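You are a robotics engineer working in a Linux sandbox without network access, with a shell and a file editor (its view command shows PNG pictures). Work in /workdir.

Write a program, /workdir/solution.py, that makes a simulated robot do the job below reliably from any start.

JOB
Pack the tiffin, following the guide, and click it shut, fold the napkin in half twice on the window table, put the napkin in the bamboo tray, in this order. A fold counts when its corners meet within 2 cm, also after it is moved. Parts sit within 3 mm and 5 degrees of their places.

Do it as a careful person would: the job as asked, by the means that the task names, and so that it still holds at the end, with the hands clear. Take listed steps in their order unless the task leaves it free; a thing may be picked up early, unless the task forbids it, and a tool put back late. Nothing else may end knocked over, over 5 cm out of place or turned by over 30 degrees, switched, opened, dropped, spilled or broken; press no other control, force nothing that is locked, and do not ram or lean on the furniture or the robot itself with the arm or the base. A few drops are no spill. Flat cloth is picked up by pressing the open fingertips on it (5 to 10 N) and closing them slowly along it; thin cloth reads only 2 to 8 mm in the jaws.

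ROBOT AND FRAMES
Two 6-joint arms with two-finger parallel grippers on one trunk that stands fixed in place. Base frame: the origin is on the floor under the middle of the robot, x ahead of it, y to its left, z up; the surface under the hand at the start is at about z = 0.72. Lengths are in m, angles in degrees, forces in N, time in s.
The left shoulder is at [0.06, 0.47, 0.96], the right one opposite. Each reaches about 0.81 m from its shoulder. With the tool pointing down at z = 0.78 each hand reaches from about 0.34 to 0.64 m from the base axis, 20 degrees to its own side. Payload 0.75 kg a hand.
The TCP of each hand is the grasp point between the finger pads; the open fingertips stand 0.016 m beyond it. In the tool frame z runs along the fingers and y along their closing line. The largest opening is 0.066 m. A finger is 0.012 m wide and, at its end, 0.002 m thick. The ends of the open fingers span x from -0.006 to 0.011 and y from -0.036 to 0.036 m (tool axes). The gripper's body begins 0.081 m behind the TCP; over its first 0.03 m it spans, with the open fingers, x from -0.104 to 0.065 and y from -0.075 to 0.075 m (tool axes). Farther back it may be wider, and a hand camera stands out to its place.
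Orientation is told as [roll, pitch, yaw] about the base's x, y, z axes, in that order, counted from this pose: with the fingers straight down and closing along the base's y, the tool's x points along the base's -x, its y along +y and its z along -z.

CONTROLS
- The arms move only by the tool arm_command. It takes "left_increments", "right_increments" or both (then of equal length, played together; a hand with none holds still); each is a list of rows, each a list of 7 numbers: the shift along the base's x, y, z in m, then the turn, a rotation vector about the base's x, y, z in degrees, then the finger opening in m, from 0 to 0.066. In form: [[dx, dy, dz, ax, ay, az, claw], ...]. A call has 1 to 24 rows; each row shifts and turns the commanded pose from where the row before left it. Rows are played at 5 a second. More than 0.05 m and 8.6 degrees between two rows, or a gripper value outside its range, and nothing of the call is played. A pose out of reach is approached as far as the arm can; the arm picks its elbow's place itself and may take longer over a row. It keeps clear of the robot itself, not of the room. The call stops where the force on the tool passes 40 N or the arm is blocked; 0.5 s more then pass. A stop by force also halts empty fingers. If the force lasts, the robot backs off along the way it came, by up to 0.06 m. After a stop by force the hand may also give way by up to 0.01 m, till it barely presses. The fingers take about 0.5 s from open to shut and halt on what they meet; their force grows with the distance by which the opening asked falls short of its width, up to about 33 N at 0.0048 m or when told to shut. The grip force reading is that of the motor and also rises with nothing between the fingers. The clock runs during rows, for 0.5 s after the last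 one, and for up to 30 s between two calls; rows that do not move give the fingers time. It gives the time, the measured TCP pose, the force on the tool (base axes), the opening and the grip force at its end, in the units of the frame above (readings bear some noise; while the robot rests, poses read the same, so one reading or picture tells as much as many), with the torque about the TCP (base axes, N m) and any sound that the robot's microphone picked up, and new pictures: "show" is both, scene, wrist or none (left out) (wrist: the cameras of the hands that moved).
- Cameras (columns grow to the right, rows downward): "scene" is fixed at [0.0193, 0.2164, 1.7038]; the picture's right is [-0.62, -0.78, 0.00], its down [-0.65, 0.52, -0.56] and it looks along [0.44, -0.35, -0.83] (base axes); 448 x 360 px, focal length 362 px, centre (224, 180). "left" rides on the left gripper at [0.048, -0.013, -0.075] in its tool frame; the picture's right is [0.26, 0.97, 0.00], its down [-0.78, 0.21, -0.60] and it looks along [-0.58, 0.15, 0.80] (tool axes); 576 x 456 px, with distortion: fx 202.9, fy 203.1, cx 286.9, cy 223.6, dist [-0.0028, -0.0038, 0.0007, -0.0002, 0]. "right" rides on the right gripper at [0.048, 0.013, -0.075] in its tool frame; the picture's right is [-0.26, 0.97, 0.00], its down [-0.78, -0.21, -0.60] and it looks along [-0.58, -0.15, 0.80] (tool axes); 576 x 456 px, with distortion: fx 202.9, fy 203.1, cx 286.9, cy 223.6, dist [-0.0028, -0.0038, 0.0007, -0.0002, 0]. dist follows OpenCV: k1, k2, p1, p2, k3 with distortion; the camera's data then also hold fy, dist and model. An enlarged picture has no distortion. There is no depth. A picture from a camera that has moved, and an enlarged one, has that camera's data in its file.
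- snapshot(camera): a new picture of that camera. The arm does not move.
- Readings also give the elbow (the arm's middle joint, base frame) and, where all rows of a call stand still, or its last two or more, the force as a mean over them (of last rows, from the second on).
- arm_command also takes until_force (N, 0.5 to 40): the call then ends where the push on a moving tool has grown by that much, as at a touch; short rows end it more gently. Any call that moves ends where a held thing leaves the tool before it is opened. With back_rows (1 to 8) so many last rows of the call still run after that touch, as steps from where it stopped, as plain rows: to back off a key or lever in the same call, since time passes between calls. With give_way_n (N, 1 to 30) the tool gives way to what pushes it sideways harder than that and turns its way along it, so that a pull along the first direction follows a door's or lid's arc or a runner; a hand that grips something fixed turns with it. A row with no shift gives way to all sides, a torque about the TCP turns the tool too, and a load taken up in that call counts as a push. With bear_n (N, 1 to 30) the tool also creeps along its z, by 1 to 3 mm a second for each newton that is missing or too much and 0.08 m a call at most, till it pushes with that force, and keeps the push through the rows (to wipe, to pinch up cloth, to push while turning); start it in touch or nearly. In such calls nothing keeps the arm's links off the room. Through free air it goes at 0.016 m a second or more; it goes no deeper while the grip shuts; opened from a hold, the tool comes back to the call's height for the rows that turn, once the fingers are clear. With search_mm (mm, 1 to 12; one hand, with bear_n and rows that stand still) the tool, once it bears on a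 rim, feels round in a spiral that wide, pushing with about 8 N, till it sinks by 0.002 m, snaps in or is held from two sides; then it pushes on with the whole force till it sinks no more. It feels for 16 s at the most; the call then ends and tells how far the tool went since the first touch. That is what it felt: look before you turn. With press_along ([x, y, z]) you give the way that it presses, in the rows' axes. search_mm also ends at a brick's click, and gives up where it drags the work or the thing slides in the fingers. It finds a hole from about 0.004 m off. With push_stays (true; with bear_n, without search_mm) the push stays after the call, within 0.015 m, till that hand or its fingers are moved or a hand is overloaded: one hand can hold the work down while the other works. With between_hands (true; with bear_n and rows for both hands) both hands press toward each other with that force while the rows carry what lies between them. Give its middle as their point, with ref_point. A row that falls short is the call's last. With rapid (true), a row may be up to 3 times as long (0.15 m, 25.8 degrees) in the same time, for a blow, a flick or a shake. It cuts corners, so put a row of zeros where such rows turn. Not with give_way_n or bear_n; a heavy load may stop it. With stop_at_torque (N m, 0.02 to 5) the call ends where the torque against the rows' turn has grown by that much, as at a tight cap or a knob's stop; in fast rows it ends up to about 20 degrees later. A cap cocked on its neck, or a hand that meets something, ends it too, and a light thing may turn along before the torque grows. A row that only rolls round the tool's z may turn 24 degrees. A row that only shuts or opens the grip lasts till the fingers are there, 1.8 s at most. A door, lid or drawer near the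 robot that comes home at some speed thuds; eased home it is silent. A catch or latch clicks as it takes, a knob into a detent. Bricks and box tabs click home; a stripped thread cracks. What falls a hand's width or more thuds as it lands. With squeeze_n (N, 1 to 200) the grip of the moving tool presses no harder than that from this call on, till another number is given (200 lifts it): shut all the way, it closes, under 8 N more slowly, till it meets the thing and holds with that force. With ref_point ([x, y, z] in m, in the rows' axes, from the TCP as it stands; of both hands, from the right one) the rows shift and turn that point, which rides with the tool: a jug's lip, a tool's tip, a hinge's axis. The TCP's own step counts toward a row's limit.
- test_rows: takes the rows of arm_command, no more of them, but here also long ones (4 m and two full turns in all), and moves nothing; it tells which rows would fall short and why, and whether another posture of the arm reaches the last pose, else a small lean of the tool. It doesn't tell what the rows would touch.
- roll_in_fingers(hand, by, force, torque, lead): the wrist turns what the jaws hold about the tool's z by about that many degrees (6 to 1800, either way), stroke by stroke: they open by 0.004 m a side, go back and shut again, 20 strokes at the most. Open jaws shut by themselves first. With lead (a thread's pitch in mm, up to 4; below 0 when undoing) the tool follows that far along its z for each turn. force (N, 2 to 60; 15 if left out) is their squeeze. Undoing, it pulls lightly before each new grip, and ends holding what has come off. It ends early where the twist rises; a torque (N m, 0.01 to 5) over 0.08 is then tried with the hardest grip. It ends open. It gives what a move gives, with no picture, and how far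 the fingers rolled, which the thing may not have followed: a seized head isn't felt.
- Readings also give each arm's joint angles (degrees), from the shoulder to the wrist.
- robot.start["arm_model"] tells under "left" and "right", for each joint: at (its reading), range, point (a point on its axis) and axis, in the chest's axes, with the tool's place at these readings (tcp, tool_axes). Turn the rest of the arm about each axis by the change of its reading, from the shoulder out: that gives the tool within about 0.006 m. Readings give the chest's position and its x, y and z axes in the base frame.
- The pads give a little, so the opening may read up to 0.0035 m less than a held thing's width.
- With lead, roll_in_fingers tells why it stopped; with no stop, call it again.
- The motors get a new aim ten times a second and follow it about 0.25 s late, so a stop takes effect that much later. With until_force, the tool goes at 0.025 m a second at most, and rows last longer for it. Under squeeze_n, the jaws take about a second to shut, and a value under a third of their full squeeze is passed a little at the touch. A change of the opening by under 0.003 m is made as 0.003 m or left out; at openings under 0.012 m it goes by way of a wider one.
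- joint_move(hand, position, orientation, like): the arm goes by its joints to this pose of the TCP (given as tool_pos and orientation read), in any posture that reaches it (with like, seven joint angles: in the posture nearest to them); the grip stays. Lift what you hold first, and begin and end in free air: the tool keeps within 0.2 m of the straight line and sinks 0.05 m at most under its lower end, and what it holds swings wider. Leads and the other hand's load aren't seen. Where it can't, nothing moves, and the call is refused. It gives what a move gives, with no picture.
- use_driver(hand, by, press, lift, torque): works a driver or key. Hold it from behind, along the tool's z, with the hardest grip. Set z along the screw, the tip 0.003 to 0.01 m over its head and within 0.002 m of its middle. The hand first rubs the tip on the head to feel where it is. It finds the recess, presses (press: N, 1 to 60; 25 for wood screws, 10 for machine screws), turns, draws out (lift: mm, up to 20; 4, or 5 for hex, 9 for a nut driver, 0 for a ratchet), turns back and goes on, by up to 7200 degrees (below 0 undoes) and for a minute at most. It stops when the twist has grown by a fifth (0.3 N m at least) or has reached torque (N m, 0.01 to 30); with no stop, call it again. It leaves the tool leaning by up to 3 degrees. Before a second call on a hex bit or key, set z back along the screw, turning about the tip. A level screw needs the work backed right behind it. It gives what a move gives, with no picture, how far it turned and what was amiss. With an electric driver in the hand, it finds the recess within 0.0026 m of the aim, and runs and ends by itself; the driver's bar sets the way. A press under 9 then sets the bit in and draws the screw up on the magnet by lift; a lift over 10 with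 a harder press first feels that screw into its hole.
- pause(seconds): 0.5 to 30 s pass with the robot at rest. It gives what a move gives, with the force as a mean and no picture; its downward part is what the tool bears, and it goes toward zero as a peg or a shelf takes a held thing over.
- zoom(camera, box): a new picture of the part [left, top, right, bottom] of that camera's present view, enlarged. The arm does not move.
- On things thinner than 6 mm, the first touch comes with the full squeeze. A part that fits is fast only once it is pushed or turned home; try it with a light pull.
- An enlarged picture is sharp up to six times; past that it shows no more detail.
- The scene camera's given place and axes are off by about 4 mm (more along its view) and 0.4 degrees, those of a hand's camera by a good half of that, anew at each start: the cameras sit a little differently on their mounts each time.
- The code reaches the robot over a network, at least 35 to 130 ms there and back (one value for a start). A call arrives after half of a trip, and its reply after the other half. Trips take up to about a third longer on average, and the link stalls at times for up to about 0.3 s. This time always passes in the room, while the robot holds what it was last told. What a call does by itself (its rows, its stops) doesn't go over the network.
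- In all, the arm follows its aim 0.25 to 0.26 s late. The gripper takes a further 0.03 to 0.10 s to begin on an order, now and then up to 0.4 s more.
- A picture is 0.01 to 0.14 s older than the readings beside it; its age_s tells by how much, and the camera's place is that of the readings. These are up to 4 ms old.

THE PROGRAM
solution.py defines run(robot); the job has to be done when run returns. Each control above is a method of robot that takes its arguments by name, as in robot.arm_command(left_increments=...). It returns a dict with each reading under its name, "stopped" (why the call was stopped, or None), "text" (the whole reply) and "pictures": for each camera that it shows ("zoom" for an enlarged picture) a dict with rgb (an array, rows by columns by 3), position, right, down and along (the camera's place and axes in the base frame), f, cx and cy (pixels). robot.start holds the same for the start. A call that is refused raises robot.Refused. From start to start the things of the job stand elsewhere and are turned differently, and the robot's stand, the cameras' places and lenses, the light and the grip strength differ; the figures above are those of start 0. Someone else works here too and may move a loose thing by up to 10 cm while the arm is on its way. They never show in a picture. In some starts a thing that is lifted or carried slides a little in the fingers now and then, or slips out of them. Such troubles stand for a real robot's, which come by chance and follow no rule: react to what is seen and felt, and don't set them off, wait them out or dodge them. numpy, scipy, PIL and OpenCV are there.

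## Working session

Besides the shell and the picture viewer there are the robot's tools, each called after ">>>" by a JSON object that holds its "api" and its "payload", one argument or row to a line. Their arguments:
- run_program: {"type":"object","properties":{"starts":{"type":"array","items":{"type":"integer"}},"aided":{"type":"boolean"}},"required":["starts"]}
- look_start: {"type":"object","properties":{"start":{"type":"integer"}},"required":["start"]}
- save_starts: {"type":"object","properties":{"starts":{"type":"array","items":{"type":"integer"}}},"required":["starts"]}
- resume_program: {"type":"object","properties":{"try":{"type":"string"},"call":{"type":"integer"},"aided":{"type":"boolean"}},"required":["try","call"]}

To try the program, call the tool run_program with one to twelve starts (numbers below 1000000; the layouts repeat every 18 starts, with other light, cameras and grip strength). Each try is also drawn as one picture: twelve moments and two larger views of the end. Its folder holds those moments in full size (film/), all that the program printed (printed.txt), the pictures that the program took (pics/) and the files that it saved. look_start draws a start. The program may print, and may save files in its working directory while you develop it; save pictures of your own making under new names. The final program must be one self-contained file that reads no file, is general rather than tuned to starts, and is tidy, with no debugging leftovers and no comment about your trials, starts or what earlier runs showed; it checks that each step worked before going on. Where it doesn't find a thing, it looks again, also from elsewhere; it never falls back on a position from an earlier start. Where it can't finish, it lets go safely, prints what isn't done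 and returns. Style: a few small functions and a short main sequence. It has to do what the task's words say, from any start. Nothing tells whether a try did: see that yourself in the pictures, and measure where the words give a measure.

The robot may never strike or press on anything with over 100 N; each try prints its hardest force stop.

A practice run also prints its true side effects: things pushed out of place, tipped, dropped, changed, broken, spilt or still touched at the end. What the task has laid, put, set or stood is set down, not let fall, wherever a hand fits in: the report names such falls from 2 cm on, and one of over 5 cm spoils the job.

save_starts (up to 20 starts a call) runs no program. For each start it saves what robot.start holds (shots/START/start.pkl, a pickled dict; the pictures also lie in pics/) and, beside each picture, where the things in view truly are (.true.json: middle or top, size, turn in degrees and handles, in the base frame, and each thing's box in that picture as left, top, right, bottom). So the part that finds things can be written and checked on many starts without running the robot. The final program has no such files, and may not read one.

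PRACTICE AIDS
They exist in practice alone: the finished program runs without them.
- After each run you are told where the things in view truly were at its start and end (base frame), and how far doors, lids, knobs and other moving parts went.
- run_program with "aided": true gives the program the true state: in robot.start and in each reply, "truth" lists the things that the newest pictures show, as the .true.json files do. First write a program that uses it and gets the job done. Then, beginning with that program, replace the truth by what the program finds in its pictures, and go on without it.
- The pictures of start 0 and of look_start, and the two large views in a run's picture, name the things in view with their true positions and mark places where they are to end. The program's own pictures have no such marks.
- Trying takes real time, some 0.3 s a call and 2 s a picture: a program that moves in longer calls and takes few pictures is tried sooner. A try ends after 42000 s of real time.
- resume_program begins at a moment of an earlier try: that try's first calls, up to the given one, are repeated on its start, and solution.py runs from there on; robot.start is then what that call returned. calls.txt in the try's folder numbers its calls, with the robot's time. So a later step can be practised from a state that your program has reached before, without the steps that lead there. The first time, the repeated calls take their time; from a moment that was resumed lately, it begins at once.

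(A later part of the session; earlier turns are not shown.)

```bash
cd /workdir && python3 - <<'E'
import re
p='src/20_arm.py'; s=open(p).read()
s=s.replace("""        return q if inside else None
""","""        return q if inside and q[4] > 0.25 else None
""").replace('"""The joint angles, elbow up, that reach a pose with this much to spare; or None."""','"""The joint angles, elbow up and wrist bent, that reach a pose with this much to spare; or None."""')
open(p,'w').write(s)
p='src/60_tiffin.py'; s=open(p).read()
s=s.replace('''    """Places on the board in easy reach, the roomiest first."""''','''    """Places on the board in easy reach: first the near ones with room all round."""''')
s=s.replace('''    return spots[np.argsort(-np.min([other.distance(spots) for other in others], 0))], others
''','''    roomy = np.minimum(np.min([other.distance(spots) for other in others], 0), thing.shape.radius + 0.07)
    return spots[np.argsort(0.05 * np.linalg.norm(spots - thing.pos, axis=1) - roomy)], others
''')
s=s.replace('''    for _ in range(6):
        if bench.hold:
            return bench.hold
        if plan := plan_grasp(bench, thing, goal):
            take(bench, thing, *plan)
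        elif''','''    if bench.hold and np.linalg.norm(bench.hold.upright[:2, 2]) > MOST_TILT + GRIPS[thing.kind].lean:
        put_aside(bench)
    for _ in range(6):
        if bench.hold:
            break
        if plan := plan_grasp(bench, thing, goal):
            take(bench, thing, *plan)
        elif''').replace('''            break
    raise Trouble(f"the {thing.kind} cannot be taken")
''','''            break
    if not bench.hold:
        raise Trouble(f"the {thing.kind} cannot be taken")
    return bench.hold
''')
open(p,'w').write(s)
E
./build.sh t.py; for i in 9 15 1 6 7 8 10 11 12 13 14; do echo $i; DRY=1 python3 dry.py $i; done
```

```text
9
[re 50 w24 y0 l0] [ro 39 w38 y94 l0] [ro 8 w38 y80 l0] [ro 11 w38 y89 l0] [gr 27 w24 y-18 l0] [la 13 w54 y18 l12] [la 12 w54 y-1 l12] [la 22 w54 y18 l12] TROUBLE the laddoo cannot be taken
dry ok 246.00000000000045 183
15
[re 29 w24 y0 l0] [ro 6 w38 y89 l0] [ro 13 w38 y-6 l0] [ro 11 w38 y89 l0] [gr 28 w24 y-18 l0] [la 9 w54 y18 l6] [la 13 w54 y31 l12] [la 36 w54 y17 l12] [la 20 w54 y34 l30] TROUBLE there is no room to put down the laddoo
dry ok 253.80000000000044 190
1
[re 34 w24 y0 l0] [ro 23 w38 y89 l0] [ro 10 w38 y89 l0] [ro 11 w38 y-75 l0] [gr 27 w24 y-18 l0] [la 8 w54 y18 l6] [la 16 w54 y18 l12] [la 7 w54 y10 l12] [la 29 w54 y21 l18] [li 15 w45 y0 l0] dry ok 291.6000000000002 204
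6
[re 34 w24 y-18 l0] [ro 14 w38 y-56 l0] [ro 23 w38 y89 l0] [ro 11 w38 y89 l0] [gr 28 w24 y-18 l0] [la 9 w54 y18 l6] [la 16 w54 y18 l12] [la 13 w54 y0 l12] [la 24 w54 y18 l12] [li 9 w45 y-18 l0] dry ok 316.20000000000033 234
7
[re 19 w24 y-18 l0] [ro 8 w28 y89 l0] [ro 29 w38 y-66 l0] [ro 11 w38 y89 l0] [gr 27 w24 y-18 l0] [la 9 w54 y18 l6] [la 16 w54 y18 l12] [la 4 w54 y-18 l12] [la 23 w54 y18 l12] [li 10 w45 y-18 l0] dry ok 305.80000000000035 222
8
[re 34 w24 y-18 l0] [ro 30 w38 y-87 l0] [ro 23 w38 y89 l0] [ro 11 w38 y89 l0] [gr 28 w24 y-18 l0] [la 9 w54 y18 l6] [la 24 w54 y34 l12] [la 22 w54 y11 l12] [la 26 w54 y19 l12] [li 9 w45 y-18 l0] dry ok 309.4000000000004 222
10
[re 35 w24 y-16 l0] [ro 23 w38 y92 l0] [ro 11 w38 y92 l0] [ro 11 w38 y-81 l0] [gr 28 w24 y-16 l0] [la 7 w54 y12 l12] [la 17 w54 y19 l12] [la 13 w54 y6 l12] [la 12 w54 y13 l12] [li 10 w45 y-16 l0] dry ok 313.40000000000043 228
11
[re 34 w24 y-3 l0] [ro 15 w38 y92 l0] [ro 11 w38 y87 l0] [ro 8 w38 y-59 l0] [gr 28 w24 y-21 l0] [la 13 w54 y22 l12] [la 17 w54 y18 l12] [la 12 w54 y-2 l12] [la 22 w54 y15 l12] [li 15 w45 y-3 l0] dry ok 306.8000000000004 223
12
[re 34 w24 y-18 l0] [ro 23 w38 y89 l0] [ro 23 w38 y89 l0] [ro 11 w38 y89 l0] [gr 28 w24 y-18 l0] [la 9 w54 y18 l6] [la 16 w54 y18 l12] [la 13 w54 y7 l12] [la 28 w54 y29 l12] [li 9 w45 y-18 l0] dry ok 312.6000000000005 228
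13
[re 34 w24 y-18 l0] [ro 23 w38 y89 l0] [ro 8 w38 y89 l0] [ro 12 w38 y90 l0] [gr 28 w24 y-18 l0] [la 9 w54 y18 l6] [la 9 w54 y-3 l12] [la 13 w54 y36 l12] [la 17 w54 y18 l12] [li 9 w45 y-18 l0] dry ok 313.80000000000047 229
14
[re 41 w24 y0 l0] [ro 4 w38 y89 l0] [ro 24 w38 y51 l0] [ro 11 w38 y89 l0] [gr 28 w24 y-18 l0] [la 9 w54 y18 l6] [la 16 w54 y18 l12] [la 15 w54 y13 l12] [la 17 w54 y26 l12] [li 14 w45 y0 l0] dry ok 310.20000000000044 228
```

```bash
cd /workdir && cat > a.py <<'E'
import pickle,numpy as np,runpy
G=runpy.run_path('lib.py'); globals().update(G)
class R: start=pickle.load(open('shots/9/start.pkl','rb'))
A=Arm(R,'right'); print(np.degrees(A.limits).round(), np.degrees(A.zero))
for lean in (30,40,48):
    for r in (.36,.4,.44,.48,.52,.56,.6,.65,.7,.72):
        out=[]
        for z in (.74,.8,.93):
            pos,rot=tip_pose(np.array([.06+r,-.47,z]),hand_pose(0,np.radians(lean),0))
            q=np.array([0.0, 0.3, 1.5, 0.0, 1.2, 0.0]); q=A.inverse(pos,rot,q)
            out.append(None if q is None else np.degrees(q[[1,2,4]]).round().tolist())
        print(lean,r,out)
E
python3 a.py
```

```text
[[-175.  175.]
 [-104.   70.]
 [   2.  178.]
 [-175.  175.]
 [-105.  126.]
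 [-175.  175.]] [ 2.5600e+01 -1.4370e+01  1.0424e+02 -6.0000e-02  9.0820e+01  2.5490e+01]
30 0.36 [[22.0, 141.0, -13.0], [9.0, 141.0, 0.0], [-12.0, 132.0, 31.0]]
30 0.4 [[25.0, 132.0, -8.0], [14.0, 133.0, 4.0], [-5.0, 124.0, 31.0]]
30 0.44 [[29.0, 124.0, -2.0], [18.0, 124.0, 8.0], [2.0, 116.0, 32.0]]
30 0.48 [[33.0, 114.0, 3.0], [24.0, 114.0, 12.0], [9.0, 107.0, 35.0]]
30 0.52 [[37.0, 104.0, 9.0], [29.0, 104.0, 17.0], [16.0, 97.0, 38.0]]
30 0.56 [[42.0, 93.0, 15.0], [35.0, 93.0, 22.0], [23.0, 86.0, 42.0]]
30 0.6 [[48.0, 81.0, 21.0], [41.0, 81.0, 28.0], [31.0, 73.0, 47.0]]
30 0.65 [[57.0, 62.0, 31.0], [50.0, 62.0, 37.0], [42.0, 52.0, 56.0]]
30 0.7 [[72.0, 31.0, 47.0], [66.0, 32.0, 53.0], None]
30 0.72 [None, None, None]
40 0.36 [[26.0, 147.0, -32.0], [10.0, 148.0, -18.0], [-16.0, 140.0, 16.0]]
40 0.4 [[27.0, 138.0, -26.0], [14.0, 139.0, -14.0], [-8.0, 132.0, 16.0]]
40 0.44 [[30.0, 130.0, -20.0], [18.0, 131.0, -9.0], [-1.0, 124.0, 17.0]]
40 0.48 [[33.0, 121.0, -14.0], [23.0, 122.0, -5.0], [5.0, 116.0, 19.0]]
40 0.52 [[37.0, 112.0, -9.0], None, [12.0, 106.0, 22.0]]
40 0.56 [[41.0, 101.0, -3.0], [33.0, 102.0, 5.0], [19.0, 96.0, 25.0]]
40 0.6 [[46.0, 90.0, 4.0], [38.0, 91.0, 11.0], [26.0, 85.0, 29.0]]
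40 0.65 [[53.0, 74.0, 13.0], [46.0, 75.0, 19.0], [36.0, 68.0, 36.0]]
40 0.7 [[64.0, 53.0, 24.0], [57.0, 54.0, 29.0], [49.0, 44.0, 47.0]]
40 0.72 [[70.0, 40.0, 30.0], [63.0, 42.0, 35.0], [58.0, 26.0, 56.0]]
48 0.36 [[31.0, 150.0, -48.0], [13.0, 152.0, -34.0], [-17.0, 146.0, 4.0]]
48 0.4 [[31.0, 142.0, -41.0], [17.0, 144.0, -29.0], [-10.0, 138.0, 3.0]]
48 0.44 [[33.0, 134.0, -35.0], [20.0, 136.0, -24.0], [-3.0, 131.0, 4.0]]
48 0.48 [[35.0, 125.0, -28.0], [24.0, 127.0, -19.0], [4.0, 122.0, 6.0]]
48 0.52 [[38.0, 116.0, -22.0], [28.0, 118.0, -14.0], [10.0, 113.0, 8.0]]
48 0.56 [[42.0, 106.0, -16.0], [33.0, 108.0, -9.0], [17.0, 104.0, 11.0]]
48 0.6 [[46.0, 96.0, -10.0], [38.0, 97.0, -3.0], [23.0, 93.0, 15.0]]
48 0.65 [[53.0, 81.0, -2.0], [45.0, 82.0, 5.0], [32.0, 78.0, 22.0]]
48 0.7 [[61.0, 62.0, 9.0], [54.0, 64.0, 14.0], [43.0, 59.0, 30.0]]
48 0.72 [[66.0, 52.0, 14.0], [58.0, 55.0, 19.0], [49.0, 48.0, 35.0]]
```

```bash
cd /workdir && python3 - <<'E'
p='src/20_arm.py'; s=open(p).read()
s=s.replace("q[4] > 0.25","q[4] > 0.15")
open(p,'w').write(s)
p='src/60_tiffin.py'; s=open(p).read()
s=s.replace('''    grid = on_board(bench.board, np.array([(x, y, BOARD_Z) for x in np.arange(-0.1, 0.11, 0.02) for y in np.arange(-0.24, 0.25, 0.02)]))
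    spots = np.array([spot for spot in grid if 0.33 < gap(spot, bench.arm.shoulder) < 0.52])
''','''    xs, ys = (np.linspace(-half, half, int(half / 0.01)) for half in BOARD_HALF - thing.shape.radius - 0.03)
    grid = on_board(bench.board, np.array([(x, y, BOARD_Z) for x in xs for y in ys]))
    spots = np.array([spot for spot in grid if 0.33 < gap(spot, bench.arm.shoulder) < (0.61 if thing.small else 0.53)])
''')
s=s.replace('''    """Set the held thing down on a free part of the board, level as it was."""
    hold, shoulder = bench.hold, bench.arm.shoulder
''','''    """Set the held thing down on a free part of the board, so that it stands level."""
    hold, shoulder = bench.hold, bench.arm.shoulder
    easing = turn((hold.thing.kind == "laddoo") * limited(np.cross(UP, hold.upright[:, 2]), MOST_TILT))
''').replace("wrap(bearing(goal - shoulder) - bearing(hold.thing.pos - shoulder)) * UP) @ hold.upright","wrap(bearing(goal - shoulder) - bearing(hold.thing.pos - shoulder)) * UP) @ easing @ hold.upright")
open(p,'w').write(s)
E
./build.sh t.py; for i in 9 15; do echo $i; DRY=1 python3 dry.py $i; done
```

```text
9
[re 50 w24 y0 l0] [ro 39 w38 y94 l0] [ro 8 w38 y80 l0] [ro 11 w38 y89 l0] [gr 27 w24 y-18 l0] [la 13 w54 y18 l12] [la 12 w54 y-1 l12] [la 22 w54 y18 l12] [la 1 w54 y77 l48] [la 33 w54 y28 l12] [li 8 w45 y-90 l0] dry ok 338.40000000000043 241
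15
[re 29 w24 y0 l0] [ro 6 w38 y89 l0] [ro 13 w38 y-6 l0] [ro 11 w38 y89 l0] [gr 28 w24 y-18 l0] [la 9 w54 y18 l6] [la 13 w54 y31 l12] [la 36 w54 y17 l12] [la 20 w54 y34 l30] [la 33 w54 y28 l12] [li 14 w45 y0 l0] dry ok 329.2000000000005 244
```

>>> {"api": "run_program", "payload": {
  "starts": [2,9,15,16],
  "aided": true
}}

```text
start 2: the program ran to its end; ended at 634 s after 585 calls; force stops 0; side effects: none; picture: runs/056_start2/film.png
truly, at the start (base frame, m): yellow rice tin middle [0.575, -0.418, 0.752], turned -91.0 degrees; roti roll middle [0.344, -0.376, 0.739], turned 93.0 degrees; roti roll middle [0.358, -0.438, 0.739], turned -47.0 degrees; roti roll middle [0.461, -0.429, 0.739], turned -76.0 degrees; laddoo sweet middle [0.642, -0.199, 0.747], turned -9.0 degrees; laddoo sweet middle [0.549, -0.282, 0.747], turned -91.0 degrees; laddoo sweet middle [0.647, -0.094, 0.736], turned -139.0 degrees; laddoo sweet middle [0.645, -0.27, 0.747], turned 7.0 degrees; red tiffin tin middle [0.377, -0.55, 0.752], turned -91.0 degrees; green tiffin tin middle [0.458, -0.678, 0.755], turned -91.0 degrees; tiffin lid middle [0.561, -0.568, 0.744], turned -91.0 degrees; napkin middle [0.445, 0.134, 0.72], its own corners [[0.276, 0.224, 0.721], [0.351, -0.025, 0.721], [0.604, 0.047, 0.721], [0.529, 0.296, 0.722]], 100% lying open; tray top [0.417, -0.241, 0.733], turned -91.0 degrees; blue board middle [0.479, -0.441, 0.724], turned -91.0 degrees; bamboo tray middle [0.417, -0.241, 0.739], turned -91.0 degrees
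truly, at the end (base frame, m): yellow rice tin middle [0.574, -0.421, 0.752], turned -91.0 degrees; laddoo sweet middle [0.556, -0.402, 0.829], turned -39.0 degrees; laddoo sweet middle [0.593, -0.44, 0.831], turned -37.0 degrees; red tiffin tin middle [0.574, -0.421, 0.792], turned -92.0 degrees; green tiffin tin middle [0.574, -0.421, 0.835], turned -90.0 degrees; tiffin lid middle [0.574, -0.421, 0.871], turned -90.0 degrees; napkin middle [0.445, 0.134, 0.72], its own corners [[0.276, 0.224, 0.721], [0.351, -0.025, 0.721], [0.604, 0.047, 0.721], [0.529, 0.296, 0.722]], 100% lying open; tray top [0.417, -0.241, 0.733], turned -91.0 degrees; blue board middle [0.48, -0.441, 0.724], turned -91.0 degrees; bamboo tray middle [0.417, -0.241, 0.739], turned -91.0 degrees
stock err 4
seen Y[575,-418] ye[0,0,0]
red tin y0 l0 t=66 held [0,-53,-22] 0.8 t0 held [0,-53,-21] 0.8 t0 dn [0,0,0] seen Y[576,-420] re[0,0,41]
snap 23 roti y2 l0 t=120 held [-2,0,-1] 0.6 t5 dn [-2,-1,0] seen [-3, 22] Y[576,-420] ro[-2,23]y0
roti y42 l0 t=163 held [0,0,-1] 0.6 t5 dn [0,0,2] seen [4, -20] Y[576,-420] ro[-2,23]y0 ro[2,-20]y-10t42
roti y13 l0 t=200 held [1,0,-3] 0.4 t0 dn [-1,0,6] <roti 0.50 moved 2> seen [-3, 0] Y[576,-420] ro[-3,25]y0t42 ro[1,-26]y-4t42 ro[-2,0]y0
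green tin y-17 l0 t=233 held [0,-55,-23] 0.8 t1 held [-1,-52,-25] 0.7 t0 dn [0,2,0] seen Y[576,-421] gr[0,0,84]
snap 23 laddoo y8 l12 t=298 held [0,0,-2] 0.8 t0 dn [0,0,2] seen [20, 19] Y[576,-421] la[20,19]
laddoo y-8 l17 t=338 held [-4,0,-7] 0.6 t6 <green tin 0.48 moved 0> dn [-1,0,3] <green tin 0.44 moved 2> seen [23, -20] Y[576,-421] la[20,19] la[20,-19]
laddoo y22 l18 t=388 held [2,0,-2] 0.8 t7 <green tin 0.52 moved 1> dn [0,0,2] seen [-19, -19] Y[575,-421] la[-21,-18] la[19,19] la[19,-19]
laddoo y33 l36 t=446 dn [1,0,0] laddoo y23 l12 t=482 held [-1,0,0] 0.9 t157 dn [0,0,2] <green tin 0.48 moved 1> seen [-17, 18] Y[575,-421] la[-21,-18] la[19,19] la[-20,19]t157 la[19,-19]
<lid 0.48 moved 95> lid y-36 l0 t=546 held [0,-1,9] 0.7 t0 <green tin 0.48 moved 1> held [0,-1,9] 0.8 t0 dn [0,0,0] seen Y[575,-421] li[-4,1,122]t6
lid y-1 l0 t=598 held [0,0,12] 0.6 t6 <green tin 0.52 moved 1> held [1,0,12] 0.6 t6 dn [1,0,-1] seen Y[574,-421] li[0,0,120]
snap 23 END Y[574,-421] re[0,0,40] ro[-3,23]y0t42 ro[2,-27]y-3t42 ro[-2,-1]y0 gr[0,0,83] la[-18,19]t157 la[19,-19] li[0,0,119]

start 9: the program ran to its end; ended at 270 s after 238 calls; force stops 0; side effects: none; picture: runs/056_start9/film.png
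truly, at the start (base frame, m): yellow rice tin middle [0.588, -0.419, 0.752], turned 166.0 degrees; roti roll middle [0.339, -0.383, 0.739], turned 4.0 degrees; roti roll middle [0.42, -0.393, 0.739], turned -10.0 degrees; roti roll middle [0.466, -0.408, 0.739], turned 0.0 degrees; laddoo sweet middle [0.704, -0.14, 0.736], turned 84.0 degrees; laddoo sweet middle [0.553, -0.273, 0.747], turned -90.0 degrees; laddoo sweet middle [0.622, -0.199, 0.747], turned -90.0 degrees; laddoo sweet middle [0.64, -0.269, 0.747], turned -55.0 degrees; red tiffin tin middle [0.385, -0.544, 0.752], turned -90.0 degrees; green tiffin tin middle [0.47, -0.671, 0.755], turned -90.0 degrees; tiffin lid middle [0.57, -0.559, 0.744], turned -90.0 degrees; napkin middle [0.445, 0.154, 0.72], its own corners [[0.348, 0.318, 0.721], [0.282, 0.067, 0.721], [0.536, -0.003, 0.721], [0.601, 0.249, 0.722]], 100% lying open; tray top [0.419, -0.235, 0.733], turned -90.0 degrees; bamboo tray middle [0.419, -0.235, 0.739], turned -90.0 degrees; blue board middle [0.486, -0.433, 0.724], turned -90.0 degrees
truly, at the end (base frame, m): yellow rice tin middle [0.592, -0.421, 0.752], turned 166.0 degrees; roti roll middle [0.591, -0.397, 0.783], turned -87.0 degrees; roti roll middle [0.589, -0.445, 0.784], turned -91.0 degrees; roti roll middle [0.591, -0.421, 0.783], turned -90.0 degrees; laddoo sweet middle [0.704, -0.14, 0.736], turned 84.0 degrees; laddoo sweet middle [0.553, -0.273, 0.747], turned -90.0 degrees; laddoo sweet middle [0.622, -0.199, 0.747], turned -90.0 degrees; laddoo sweet middle [0.64, -0.269, 0.747], turned -55.0 degrees; red tiffin tin middle [0.592, -0.421, 0.792], turned -90.0 degrees; green tiffin tin middle [0.47, -0.671, 0.755], turned -90.0 degrees; tiffin lid middle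 [0.57, -0.559, 0.744], turned -90.0 degrees; napkin middle [0.445, 0.154, 0.72], its own corners [[0.348, 0.318, 0.721], [0.282, 0.067, 0.721], [0.536, -0.003, 0.721], [0.601, 0.249, 0.722]], 100% lying open; window table top [0.655, -0.4, 0.72], turned -90.0 degrees; tray top [0.42, -0.235, 0.733], turned -90.0 degrees; bamboo tray middle [0.42, -0.235, 0.739], turned -90.0 degrees; blue board middle [0.486, -0.433, 0.724], turned -90.0 degrees
stock err 3
seen Y[588,-419] ye[0,0,0]
red tin y0 l0 t=49 held [-1,-52,-24] 0.8 t2 held [-1,-52,-23] 0.7 t1 dn [2,0,0] seen Y[591,-421] re[0,0,41]
snap 23 roti y92 l0 t=104 held [0,0,5] 0.6 t5 dn [0,0,3] seen [-1, 20] Y[591,-421] ro[0,20]y3
roti y78 l0 t=144 held [1,0,-3] 0.3 t5 dn [0,0,1] <roti 0.87 moved 15> seen [6, -10] Y[591,-421] ro[0,20]y3 ro[7,-10]y-2t42
roti y-3 l2 t=186 held [3,0,-4] 0.3 t47 dn [1,0,3] seen [-3, -23] Y[592,-421] ro[-1,24]y4 ro[-3,-23]y0t42
roti y88 l0 t=213 held [1,0,-2] 0.4 t1 dn [0,0,9] <roti 0.32 moved 1> TROUBLE the roti is not to be found

start 15: the program ran to its end; ended at 528 s after 484 calls; force stops 0; side effects: none; picture: runs/056_start15/film.png
truly, at the start (base frame, m): yellow rice tin middle [0.58, -0.415, 0.752], turned -90.0 degrees; roti roll middle [0.344, -0.415, 0.739], turned 0.0 degrees; roti roll middle [0.404, -0.443, 0.739], turned 84.0 degrees; roti roll middle [0.464, -0.415, 0.739], turned 0.0 degrees; laddoo sweet middle [0.631, -0.101, 0.737], turned -37.0 degrees; laddoo sweet middle [0.551, -0.28, 0.747], turned -90.0 degrees; laddoo sweet middle [0.547, -0.199, 0.747], turned -94.0 degrees; laddoo sweet middle [0.606, -0.213, 0.747], turned -109.0 degrees; red tiffin tin middle [0.385, -0.552, 0.752], turned -90.0 degrees; green tiffin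 tin middle [0.47, -0.678, 0.755], turned -90.0 degrees; tiffin lid middle [0.57, -0.565, 0.744], turned -90.0 degrees; napkin middle [0.506, 0.154, 0.72], its own corners [[0.379, 0.297, 0.721], [0.364, 0.037, 0.721], [0.626, 0.018, 0.721], [0.641, 0.277, 0.722]], 100% lying open; tray top [0.41, -0.215, 0.733], turned 88.0 degrees; bamboo tray middle [0.41, -0.215, 0.739], turned 88.0 degrees; blue board middle [0.485, -0.44, 0.724], turned -90.0 degrees
truly, at the end (base frame, m): yellow rice tin middle [0.58, -0.418, 0.752], turned -90.0 degrees; laddoo sweet middle [0.558, -0.399, 0.83], turned 35.0 degrees; laddoo sweet middle [0.596, -0.4, 0.831], turned -53.0 degrees; red tiffin tin middle [0.58, -0.418, 0.792], turned -88.0 degrees; green tiffin tin middle [0.58, -0.418, 0.835], turned -88.0 degrees; tiffin lid middle [0.58, -0.418, 0.871], turned -90.0 degrees; napkin middle [0.506, 0.154, 0.72], its own corners [[0.379, 0.297, 0.721], [0.364, 0.037, 0.721], [0.626, 0.018, 0.721], [0.641, 0.277, 0.722]], 100% lying open; tray top [0.41, -0.215, 0.733], turned 88.0 degrees; blue board middle [0.485, -0.44, 0.724], turned -90.0 degrees; bamboo tray middle [0.41, -0.215, 0.739], turned 88.0 degrees
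stock err 1
seen Y[580,-415] ye[0,0,0]
red tin y0 l0 t=49 held [-2,-52,-22] 0.8 t0 held [-1,-52,-22] 0.7 t0 dn [-1,1,-1] seen Y[580,-417] re[0,0,41]
snap 23 roti y89 l0 t=101 held [1,0,-1] 0.6 t5 dn [-1,3,1] seen [-2, 25] Y[581,-416] ro[-2,25]y0
roti y-5 l0 t=140 held [1,0,1] 0.6 t5 dn [1,0,1] <roti 1.00 moved 9> seen [4, -15] Y[581,-416] ro[-2,25]y0 ro[4,-15]y0
roti y88 l0 t=181 held [-2,0,-2] 0.6 t0 dn [0,1,9] seen [-2, 0] Y[581,-416] ro[-2,26]y0 ro[3,-26]y0 ro[-2,0]y0
green tin y-17 l0 t=221 held [-2,-52,-23] 0.8 t1 held [-3,-52,-22] 0.8 t1 dn [-1,1,-2] seen Y[581,-418] gr[0,0,84]
snap 23 laddoo y9 l12 t=272 held [1,0,-2] 0.8 t1 dn [-2,0,0] seen [17, 17] Y[581,-418] la[17,18]
laddoo y21 l12 t=314 held [1,0,-3] 1.0 t1 dn [1,0,4] seen [22, -20] Y[582,-418] la[16,19] la[20,-19]
laddoo y25 l12 t=358 held [1,0,-2] 0.7 t1 dn [-1,0,2] seen [-18, -20] Y[581,-418] la[16,19] la[21,-19] la[-18,-19]
laddoo y28 l30 t=411 dn [2,1,2] laddoo y17 l12 t=440 held [0,0,-4] 1.0 t111 dn [0,0,3] seen [-17, 17] Y[581,-418] la[-20,18]t112 la[18,19] la[21,-19] la[-18,-19]
lid y0 l0 t=486 held [-1,-1,8] 0.7 t2 held [-1,-1,8] 0.9 t1 dn [0,-1,-1] seen Y[580,-418] li[0,0,120]
snap 23 END Y[580,-418] re[0,0,40] ro[-3,25]y0 ro[3,-26]y1 ro[-3,-1]y0 gr[0,0,83] la[-22,19]t113 la[16,18] li[0,0,119]

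start 16: the program ran to its end; ended at 579 s after 515 calls; force stops 0; side effects: none; picture: runs/056_start16/film.png
truly, at the start (base frame, m): yellow rice tin middle [0.526, -0.457, 0.752], turned -180.0 degrees; roti roll middle [0.296, -0.444, 0.739], turned 0.0 degrees; roti roll middle [0.356, -0.445, 0.739], turned 0.0 degrees; roti roll middle [0.41, -0.427, 0.739], turned 27.0 degrees; laddoo sweet middle [0.54, -0.228, 0.747], turned -100.0 degrees; laddoo sweet middle [0.504, -0.311, 0.747], turned -90.0 degrees; laddoo sweet middle [0.597, -0.216, 0.747], turned 10.0 degrees; laddoo sweet middle [0.563, -0.353, 0.747], turned -152.0 degrees; red tiffin tin middle [0.336, -0.581, 0.752], turned -90.0 degrees; green tiffin tin middle [0.42, -0.708, 0.755], turned -90.0 degrees; tiffin lid middle [0.521, -0.596, 0.744], turned -90.0 degrees; napkin middle [0.43, 0.123, 0.72], its own corners [[0.311, 0.272, 0.721], [0.281, 0.014, 0.721], [0.542, -0.019, 0.721], [0.571, 0.239, 0.722]], 100% lying open; tray top [0.37, -0.272, 0.733], turned -90.0 degrees; bamboo tray middle [0.37, -0.272, 0.739], turned -90.0 degrees; blue board middle [0.437, -0.47, 0.724], turned -90.0 degrees
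truly, at the end (base frame, m): yellow rice tin middle [0.526, -0.459, 0.752], turned -178.0 degrees; roti roll middle [0.525, -0.46, 0.783], turned 90.0 degrees; red tiffin tin middle [0.526, -0.459, 0.792], turned -87.0 degrees; green tiffin tin middle [0.526, -0.459, 0.835], turned -88.0 degrees; tiffin lid middle [0.526, -0.459, 0.871], turned -91.0 degrees; napkin middle [0.43, 0.123, 0.72], its own corners [[0.311, 0.272, 0.721], [0.281, 0.014, 0.721], [0.542, -0.019, 0.721], [0.571, 0.239, 0.722]], 100% lying open; tray top [0.37, -0.272, 0.733], turned -90.0 degrees; blue board middle [0.437, -0.47, 0.724], turned -90.0 degrees; bamboo tray middle [0.37, -0.272, 0.739], turned -90.0 degrees
stock err 3
seen Y[526,-457] ye[0,0,0]
red tin y0 l0 t=44 held [-1,-52,-22] 0.8 t0 held [-1,-52,-22] 0.8 t0 dn [1,1,1] seen Y[527,-458] re[0,0,41]
snap 16 roti y88 l0 t=93 held [0,0,0] 0.5 t5 dn [-1,0,0] <roti 1.00 moved 7> seen [6, 20] Y[527,-458] ro[7,20]y-2
roti y87 l0 t=130 held [-2,0,-1] 0.5 t5 dn [1,0,2] seen [1, -22] Y[527,-458] ro[7,20]y-2 ro[1,-22]y0
roti y-63 l0 t=166 held [0,0,-3] 0.3 t0 dn [1,0,8] seen [-1, 0] Y[527,-458] ro[7,26]y-6 ro[0,-26]y-2 ro[0,0]y0
green tin y-17 l0 t=202 held [-2,-55,-23] 0.9 t1 held [-2,-53,-23] 0.8 t0 dn [0,1,-1] seen Y[527,-459] gr[0,0,84]
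snap 23 laddoo y9 l12 t=253 held [2,0,-3] 0.8 t1 dn [0,-1,3] seen [19, 18] Y[528,-459] la[19,18]
laddoo y-97 l24 t=307 held [-2,0,-5] 0.9 t13 dn [0,0,3] seen [20, -19] Y[529,-460] la[19,18] la[18,-19]
laddoo y16 l12 t=350 held [3,0,-3] 1.0 t1 dn [0,0,3] seen [-19, -19] Y[528,-461] la[-19,-18]t1 la[19,18] la[18,-18]
laddoo y-1 l12 t=399 held [1,0,-7] 0.9 t0 dn [0,0,4] seen [-19, 19] Y[526,-460] la[-19,-19] la[19,19] la[-18,19] la[18,-18]
lid y-89 l6 t=448 held [-2,0,8] 0.8 t0 <green tin 0.40 moved 3> dn [1,-1,1] lid y-22 l0 t=495 held [1,0,9] 0.9 t0 <green tin 0.48 moved 2> held [1,0,9] 0.8 t0 dn [1,0,1] seen Y[526,-460] li[-2,1,121]t5
lid y-6 l0 t=544 held [0,0,9] 0.8 t4 <green tin 0.44 moved 1> held [0,0,9] 0.8 t4 dn [0,0,0] seen Y[526,-459] li[0,0,120]
snap 23 END Y[526,-459] re[0,0,40] ro[-1,-1]y0 gr[0,0,83] la[-22,-17] la[18,19] la[-20,20] la[17,-18] li[0,0,119]
```

```bash
cd /workdir; cat off.py; ls runs/056_start2 | head; python3 - <<'E'
import pickle
st=pickle.load(open('/workdir/runs/056_start2/state.pkl','rb')) if __import__('os').path.exists('/workdir/runs/056_start2/state.pkl') else None
print(st and len(st['log']))
E
```

```text
import pickle, numpy as np, cv2
exec(open('lib.py').read()); exec(open('t_common.py').read())
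from mont import mont
class FakeRobot:
    def __init__(s,start): s.start=start
def load(f,start=0):
    st=pickle.load(open(f,'rb')); s0=pickle.load(open(f'shots/{start%18}/start.pkl','rb')); s0['arm_model']=st['model']
    d=Dev(FakeRobot(s0),f); d.views=[]
    for e in st['log']:
        A=d.R if e['side']=='right' else d.L; A.q=e['q']; A.width=e['width']; v=View(e['pic'],A); v.tag=e['tag']; v.truth=e['truth']; d.views.append(v)
    return d
def draw(v,pts,col=(0,255,0),im=None,r=2):
    im=np.uint8(np.clip(v.rgb,0,255)).copy() if im is None else im
    for p in v.project(np.array(pts,float).reshape(-1,3)):
        if abs(p).max()<2000: cv2.circle(im,tuple(np.int32(p*16)),r*16,col,1,cv2.LINE_AA,4)
    return im
def ortho(v,c,half,z=0.721,cell=0.0005,pts=()):
    P=Plan(c[:2],half,cell); im,seen=P.lay(v,v.rgb,z); im=np.uint8(np.clip(im,0,255)).copy()
    for p in pts:
        u=(np.array(p[:2])-P.xy[0,0])/cell; cv2.drawMarker(im,(int(round(u[1])),int(round(u[0]))),(0,255,0),cv2.MARKER_CROSS,9,1)
    return im[::-1,::-1].copy()
def showcloth(v,c,half=.16,pts=()):
    C=Cloth([v],c,half); im=ortho(v,c,half,z=.722,cell=.001)[::-1,::-1].copy()
    im[~C.mask]//=2
    for p in C.rim: u=np.int32(np.round((p-C.plan.xy[0,0])/.001)); im[u[0],u[1]]=(0,255,255)
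    for p in pts:
        if p is not None: u=(p[:2]-C.plan.xy[0,0])/.001; cv2.circle(im,(int(round(u[1])),int(round(u[0]))),3,(0,0,255),-1)
    return im[::-1,::-1].copy()
calls.txt
film
film.png
pics
printed.txt
solution.py
state.pkl
64
```

```bash
cd /workdir && cat > a.py <<'E'
from off import *
DEBUG=lambda *a:None
import off; off.DEBUG=DEBUG
d=load('runs/056_start2/state.pkl',2); ims=[]
for i,v in enumerate(d.views):
    T=[o for o in v.truth if o['name']=='green tiffin tin' and o['centre'][2]>.8]
    if not T: continue
    t=d.thing(T[0])
    if gap(v.pos,t.pos)>.13: continue
    out=[]
    for sz in (.0007,.003):
        for reach in (.003,.008):
            s=Thing('green tin',t.pos).fit([v],np.array([.02,.02,sz,.002,.002,.5]),reach=reach); out.append('%s %.2f'%(((s.pos-t.pos)*1e3).round(1),s.support))
    print(i,((v.pos-t.pos)*1e3).round(),*out)
    s=Thing('green tin',t.pos).fit([v])
    im=draw(v,s.points(),r=1); c=np.int32(v.project(t.pos)); im=cv2.getRectSubPix(im,(300,300),tuple(map(float,c))); ims.append(cv2.resize(im,None,fx=1.6,fy=1.6,interpolation=cv2.INTER_CUBIC))
ims=ims[::2][:6]
while len(ims)%3: ims.append(ims[0]*0)
cv2.imwrite('v/a.png',np.vstack([np.hstack(ims[i:i+3]) for i in range(0,len(ims),3)])[...,::-1])
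E
python3 a.py
```

```text
31 [-22.  79.  69.] [0.1 0.3 0.7] 0.89 [0.1 0.3 0.6] 0.89 [0.2 0.4 0.8] 0.89 [0.2 0.5 0.8] 0.91
32 [-22.  80.  67.] [-0.   1.2  0.9] 0.86 [-0.   1.2  0.9] 0.89 [0.  1.4 1.1] 0.81 [1.3 4.4 3.1] 0.60
33 [-13.  14. 146.] [0.1 0.9 1.1] 0.75 [0.1 0.9 1.1] 0.75 [0.1 0.9 1.2] 0.75 [0.1 0.9 1.2] 0.75
36 [-31. -11. 110.] [0.5 1.5 0.6] 0.65 [0.6 1.5 0.6] 0.59 [0.5 1.5 1. ] 0.66 [0.6 1.6 1.1] 0.62
37 [ -9.  13. 147.] [0.9 1.3 0.8] 0.79 [0.8 1.3 0.8] 0.76 [0.8 1.4 0.9] 0.81 [0.8 1.4 0.9] 0.79
40 [-14.  37. 103.] [-0.9  0.4 -0.1] 0.50 [-0.8  0.2 -0.1] 0.50 [-0.9  0.4 -0.2] 0.53 [-0.6 -0.2 -0.6] 0.59
41 [-11.  13. 147.] [-1.3  1.8 -0.1] 0.67 [-1.3  1.9  0. ] 0.67 [-1.2  1.7 -2.3] 0.76 [-1.1  1.7 -2.2] 0.74
44 [ 28.  13. 107.] [-0.8  1.1  0.5] 0.52 [-1.7  2.3 -0.3] 0.60 [-0.7  1.5  0.8] 0.64 [-1.9  2.3 -0.6] 0.52
45 [-10.  13. 149.] [-1.6  1.4 -0.2] 0.63 [-1.7  1.3 -0.1] 0.68 [-1.5  1.2 -2.1] 0.71 [-1.5  1.2 -1.8] 0.74
50 [ 15. -33. 107.] [-0.5  1.8  0.3] 0.73 [-1.9  1.9 -0.1] 0.81 [-0.6  2.   0.6] 0.67 [-2.2  2.2 -1.6] 0.76
51 [-12.  14. 148.] [-2.   1.7 -0.1] 0.64 [-1.9  1.8 -0.1] 0.67 [-1.8  1.5 -2.3] 0.71 [-1.8  1.5 -2.3] 0.72
56 [-54. -68. 135.] [-2.5  1.7  0. ] 0.52 [-2.4  1.8 -0.1] 0.52 [-2.4  1.7 -0.1] 0.52 [-2.3  1.7 -0.3] 0.52
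57 [-32.  44. 136.] [0. 0. 0.] 0.00 [0. 0. 0.] 0.00 [0. 0. 0.] 0.00 [0. 0. 0.] 0.00
58 [-13.  14. 151.] [1.  0.6 0. ] 0.28 [0.9 0.6 0. ] 0.28 [0.1 1.9 2.9] 0.31 [-5.6  3.3  6.4] 0.54
59 [-49.  18. 179.] [1.  0.3 0.1] 0.17 [-4.9  1.9  1.1] 0.43 [0.5 0.5 0.7] 0.19 [-4.4  3.   6.4] 0.64
60 [-48.  17. 130.] [2.3 0.3 0. ] 0.12 [-4.7  1.3  0.8] 0.46 [-4.4  2.5  4.1] 0.59 [-3.9  3.   6.7] 0.69
61 [ -5. -86. 134.] [-2.4  1.   0.3] 0.52 [ 0.3 -0.4  0.1] 0.28 [ 1.3  0.3 -2.2] 0.32 [-3.3 -0.6  2.4] 0.48
62 [-49.  17. 130.] [0. 0. 0.] 0.00 [0. 0. 0.] 0.00 [0. 0. 0.] 0.00 [0. 0. 0.] 0.00
63 [-12.  11. 149.] [ 0.3 -0.7  0.2] 0.34 [0.4 1.2 4. ] 0.74 [0.7 1.2 4.6] 0.84 [0.7 1.2 4.6] 0.81
```

View /workdir/v/a.png

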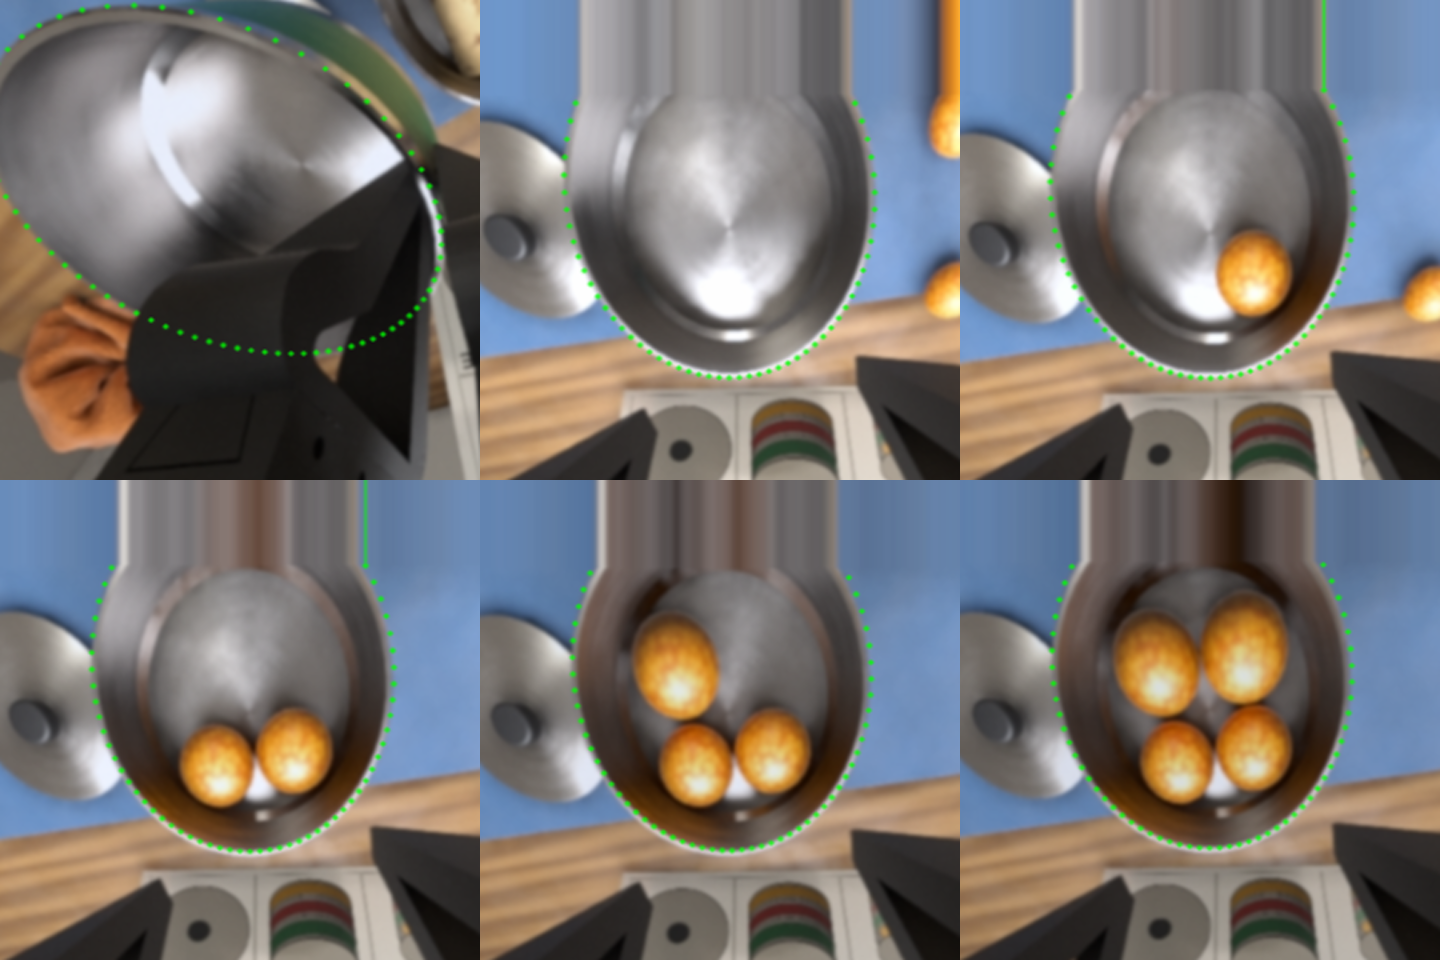

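```bash
cd /workdir && cat > a.py <<'E'
from off import *
import off,collections
off.DEBUG=lambda *a:None
old=off.find_edges
def new(image, pixels, outward, reach, least):
    steps = np.arange(-reach - 1.5, reach + 1.6, 0.5)
    profile = sample(image, pixels[:, None] + outward[:, None] * steps[:, None])
    rise = profile[:, 4:] - profile[:, :-4]
    if rise.ndim == 3:
        rise[...,-1]=np.minimum(rise[...,-1],K*rise[...,-1])
        rise = np.linalg.norm(rise, axis=2)
    best, rows = rise[:, 1:-1].argmax(1) + 1, np.arange(len(pixels))
    before, peak, after = rise[rows, best - 1], rise[rows, best], rise[rows, best + 1]
    shift = steps[best + 2] + 0.25 * (after - before) / np.maximum(2 * peak - before - after, 1e-6)
    clear = (peak > least) & (peak >= np.maximum(before, after))
    return pixels + outward * np.where(clear, shift, 0)[:, None], clear
off.find_edges=new
res=collections.defaultdict(list)
for n in (2,9,15,16):
    d=load(f'runs/056_start{n}/state.pkl',n)
    for i,v in enumerate(d.views):
        if v.tag=='survey': continue
        for o in v.truth:
            if o['name'] not in NAME or o['name']=='bamboo tray': continue
            t=d.thing(o)
            if gap(v.pos,t.pos)>.12 or v.pos[2]-t.pos[2]>.2 or sample(v.free,v.project(t.pos)[None])[0]<.5: continue
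            if any(gap(p['centre'],t.pos)<.06 and p['centre'][2]>o['centre'][2]+.012 for p in v.truth if p['name'] in NAME): continue
            if v.width<.04 and gap(t.pos,v.tcp)<.06 and np.linalg.norm(t.pos-v.tcp)<(.02 if t.small or t.kind=='lid' else .062): continue
            row=[]
            for K in (1,.4,0):
                s=max([Thing(t.kind,t.pos+[.001,-.001,0],t.yaw).fit([v],reach=r) for r in (.003,.008)],key=lambda s:s.support); row.append([*(s.pos-t.pos)*1e3,s.support,s.stain([v])])
            res[t.kind,t.pos[2]>.78].append(row)
for k,r in sorted(res.items()):
    r=np.array(r); print(k,len(r))
    for j in range(3): print('    mean',r[:,j,:2].mean(0).round(1),'sd',r[:,j,:2].std(0).round(1),'sup',np.percentile(r[:,j,3],[0,10,50]).round(2),'stain',np.percentile(r[:,j,4],[50,90,100]).round(3))
E
python3 a.py
```

```text
('green tin', np.True_) 28
    mean [-0.4  1.1] sd [1.6 0.6] sup [0.48 0.52 0.69] stain [0.08 0.08 0.08]
    mean [0.3 0.8] sd [1.2 0.6] sup [0.32 0.44 0.67] stain [0.08 0.08 0.08]
    mean [0.3 0.8] sd [1.2 0.6] sup [0.32 0.44 0.69] stain [0.08 0.08 0.08]
('laddoo', np.False_) 41
    mean [0.6 1.5] sd [2.7 1.6] sup [0.37 0.5  1.  ] stain [0.05  0.082 0.109]
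    mean [0.6 1.5] sd [2.6 1.6] sup [0.37 0.5  1.  ] stain [0.05  0.082 0.109]
    mean [0.6 1.5] sd [2.7 1.6] sup [0.37 0.5  1.  ] stain [0.05  0.082 0.109]
('laddoo', np.True_) 47
    mean [0.4 1.3] sd [0.7 1.3] sup [0.   0.64 0.85] stain [0.048 0.077 0.135]
    mean [0.4 1.3] sd [0.8 1.3] sup [0.   0.63 0.83] stain [0.048 0.077 0.137]
    mean [0.4 1.3] sd [0.8 1.3] sup [0.   0.61 0.85] stain [0.048 0.077 0.138]
('lid', np.False_) 12
    mean [1.1 0.8] sd [0.6 0.6] sup [0.46 0.55 0.78] stain [0.016 0.022 0.022]
    mean [1.1 0.8] sd [0.6 0.6] sup [0.46 0.55 0.78] stain [0.016 0.022 0.022]
    mean [1.1 0.8] sd [0.6 0.6] sup [0.46 0.55 0.78] stain [0.016 0.022 0.022]
('lid', np.True_) 20
    mean [-0.  0.] sd [1.8 0.8] sup [0.36 0.41 0.63] stain [0.017 0.022 0.033]
    mean [-0.  0.] sd [1.8 0.8] sup [0.36 0.41 0.63] stain [0.017 0.022 0.033]
    mean [-0.  0.] sd [1.8 0.8] sup [0.36 0.41 0.63] stain [0.017 0.022 0.033]
('red tin', np.False_) 5
    mean [ 0.4 -0.1] sd [0.3 0.6] sup [0.7  0.76 0.88] stain [0.08 0.08 0.08]
    mean [ 0.4 -0.2] sd [0.3 0.6] sup [0.67 0.76 0.88] stain [0.08 0.08 0.08]
    mean [ 0.4 -0.2] sd [0.3 0.6] sup [0.67 0.76 0.88] stain [0.08 0.08 0.08]
('red tin', np.True_) 23
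    mean [0.1 0.9] sd [0.9 0.5] sup [0.76 0.79 0.86] stain [0.08 0.08 0.08]
    mean [0.1 0.9] sd [0.9 0.5] sup [0.64 0.8  0.86] stain [0.08 0.08 0.08]
    mean [0.1 0.9] sd [0.9 0.5] sup [0.64 0.8  0.88] stain [0.08 0.08 0.08]
('roti', np.False_) 61
    mean [ 0.2 -0. ] sd [0.9 0.9] sup [0.44 0.56 0.66] stain [0.023 0.055 0.08 ]
    mean [ 0.2 -0. ] sd [0.9 0.9] sup [0.44 0.56 0.66] stain [0.023 0.055 0.08 ]
    mean [ 0.2 -0. ] sd [0.9 0.9] sup [0.44 0.56 0.66] stain [0.023 0.055 0.08 ]
('roti', np.True_) 29
    mean [-0.   0.4] sd [0.5 0.6] sup [0.3 0.5 0.9] stain [0.027 0.033 0.043]
    mean [-0.   0.4] sd [0.5 0.6] sup [0.33 0.45 0.9 ] stain [0.027 0.033 0.043]
    mean [-0.   0.4] sd [0.5 0.6] sup [0.33 0.45 0.9 ] stain [0.027 0.033 0.043]
('yellow tin', np.False_) 8
    mean [0.3 0.8] sd [0.2 0.5] sup [0.89 0.9  0.93] stain [0.08 0.08 0.08]
    mean [0.3 0.8] sd [0.2 0.5] sup [0.9  0.92 0.94] stain [0.08 0.08 0.08]
    mean [0.3 0.8] sd [0.2 0.5] sup [0.89 0.9  0.94] stain [0.08 0.08 0.08]
```

```bash
cd /workdir && cat > a.py <<'E'
from off import *
import off,collections
off.DEBUG=lambda *a:None
res=collections.defaultdict(list); ims=[]
for n in (2,15,16):
    d=load(f'runs/056_start{n}/state.pkl',n)
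    for i,v in enumerate(d.views):
        if v.tag=='survey': continue
        for o in v.truth:
            if o['name'] not in ('green tiffin tin',): continue
            t=d.thing(o)
            if gap(v.pos,t.pos)>.12 or v.pos[2]-t.pos[2]>.2 or t.pos[2]<.8: continue
            if any(gap(p['centre'],t.pos)<.06 and p['centre'][2]>o['centre'][2]+.012 for p in v.truth if p['name'] in NAME) or np.linalg.norm(t.pos-v.tcp)<.062 and v.width<.01: continue
            s=Thing(t.kind,t.pos).fit([v])
            if s.support<.56 and len(ims)<6:
                print(n,i,((s.pos-t.pos)*1e3).round(1),s.support)
                im=cv2.resize(np.uint8(v.rgb),None,fx=2,fy=2,interpolation=cv2.INTER_CUBIC); own,found,out,_=s.marks(v,2.5)
                for p in found: cv2.circle(im,tuple(np.int32((p*2+.5)*16)),20,(255,0,255),-1,cv2.LINE_AA,4)
                for p in s.outline(v)[1]: cv2.circle(im,tuple(np.int32((p*2+.5)*16)),16,(0,255,0),-1,cv2.LINE_AA,4)
                ims.append(cv2.getRectSubPix(im,(520,520),tuple(map(float,2*v.project(t.pos)))))
while len(ims)%3: ims.append(ims[0]*0)
cv2.imwrite('v/a.png',np.vstack([np.hstack(ims[i:i+3]) for i in range(0,len(ims),3)])[...,::-1])
print(o)
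E
python3 a.py
```

```text
2 56 [-2.4  1.8 -0.1] 0.52
2 61 [ 0.5 -0.7  0.2] 0.28
16 45 [0. 0. 0.] 0.0
16 46 [0. 0. 0.] 0.0
16 47 [-0.8  2.3 -0. ] 0.48
16 52 [-1.8  1.5  0.2] 0.48
{'name': 'bamboo tray', 'centre': [0.37, -0.272, 0.739], 'size': [0.19, 0.19, 0.02], 'yaw': -90.0, 'tilt': 0, 'foot_top_z': [0.729, 0.749]}
```

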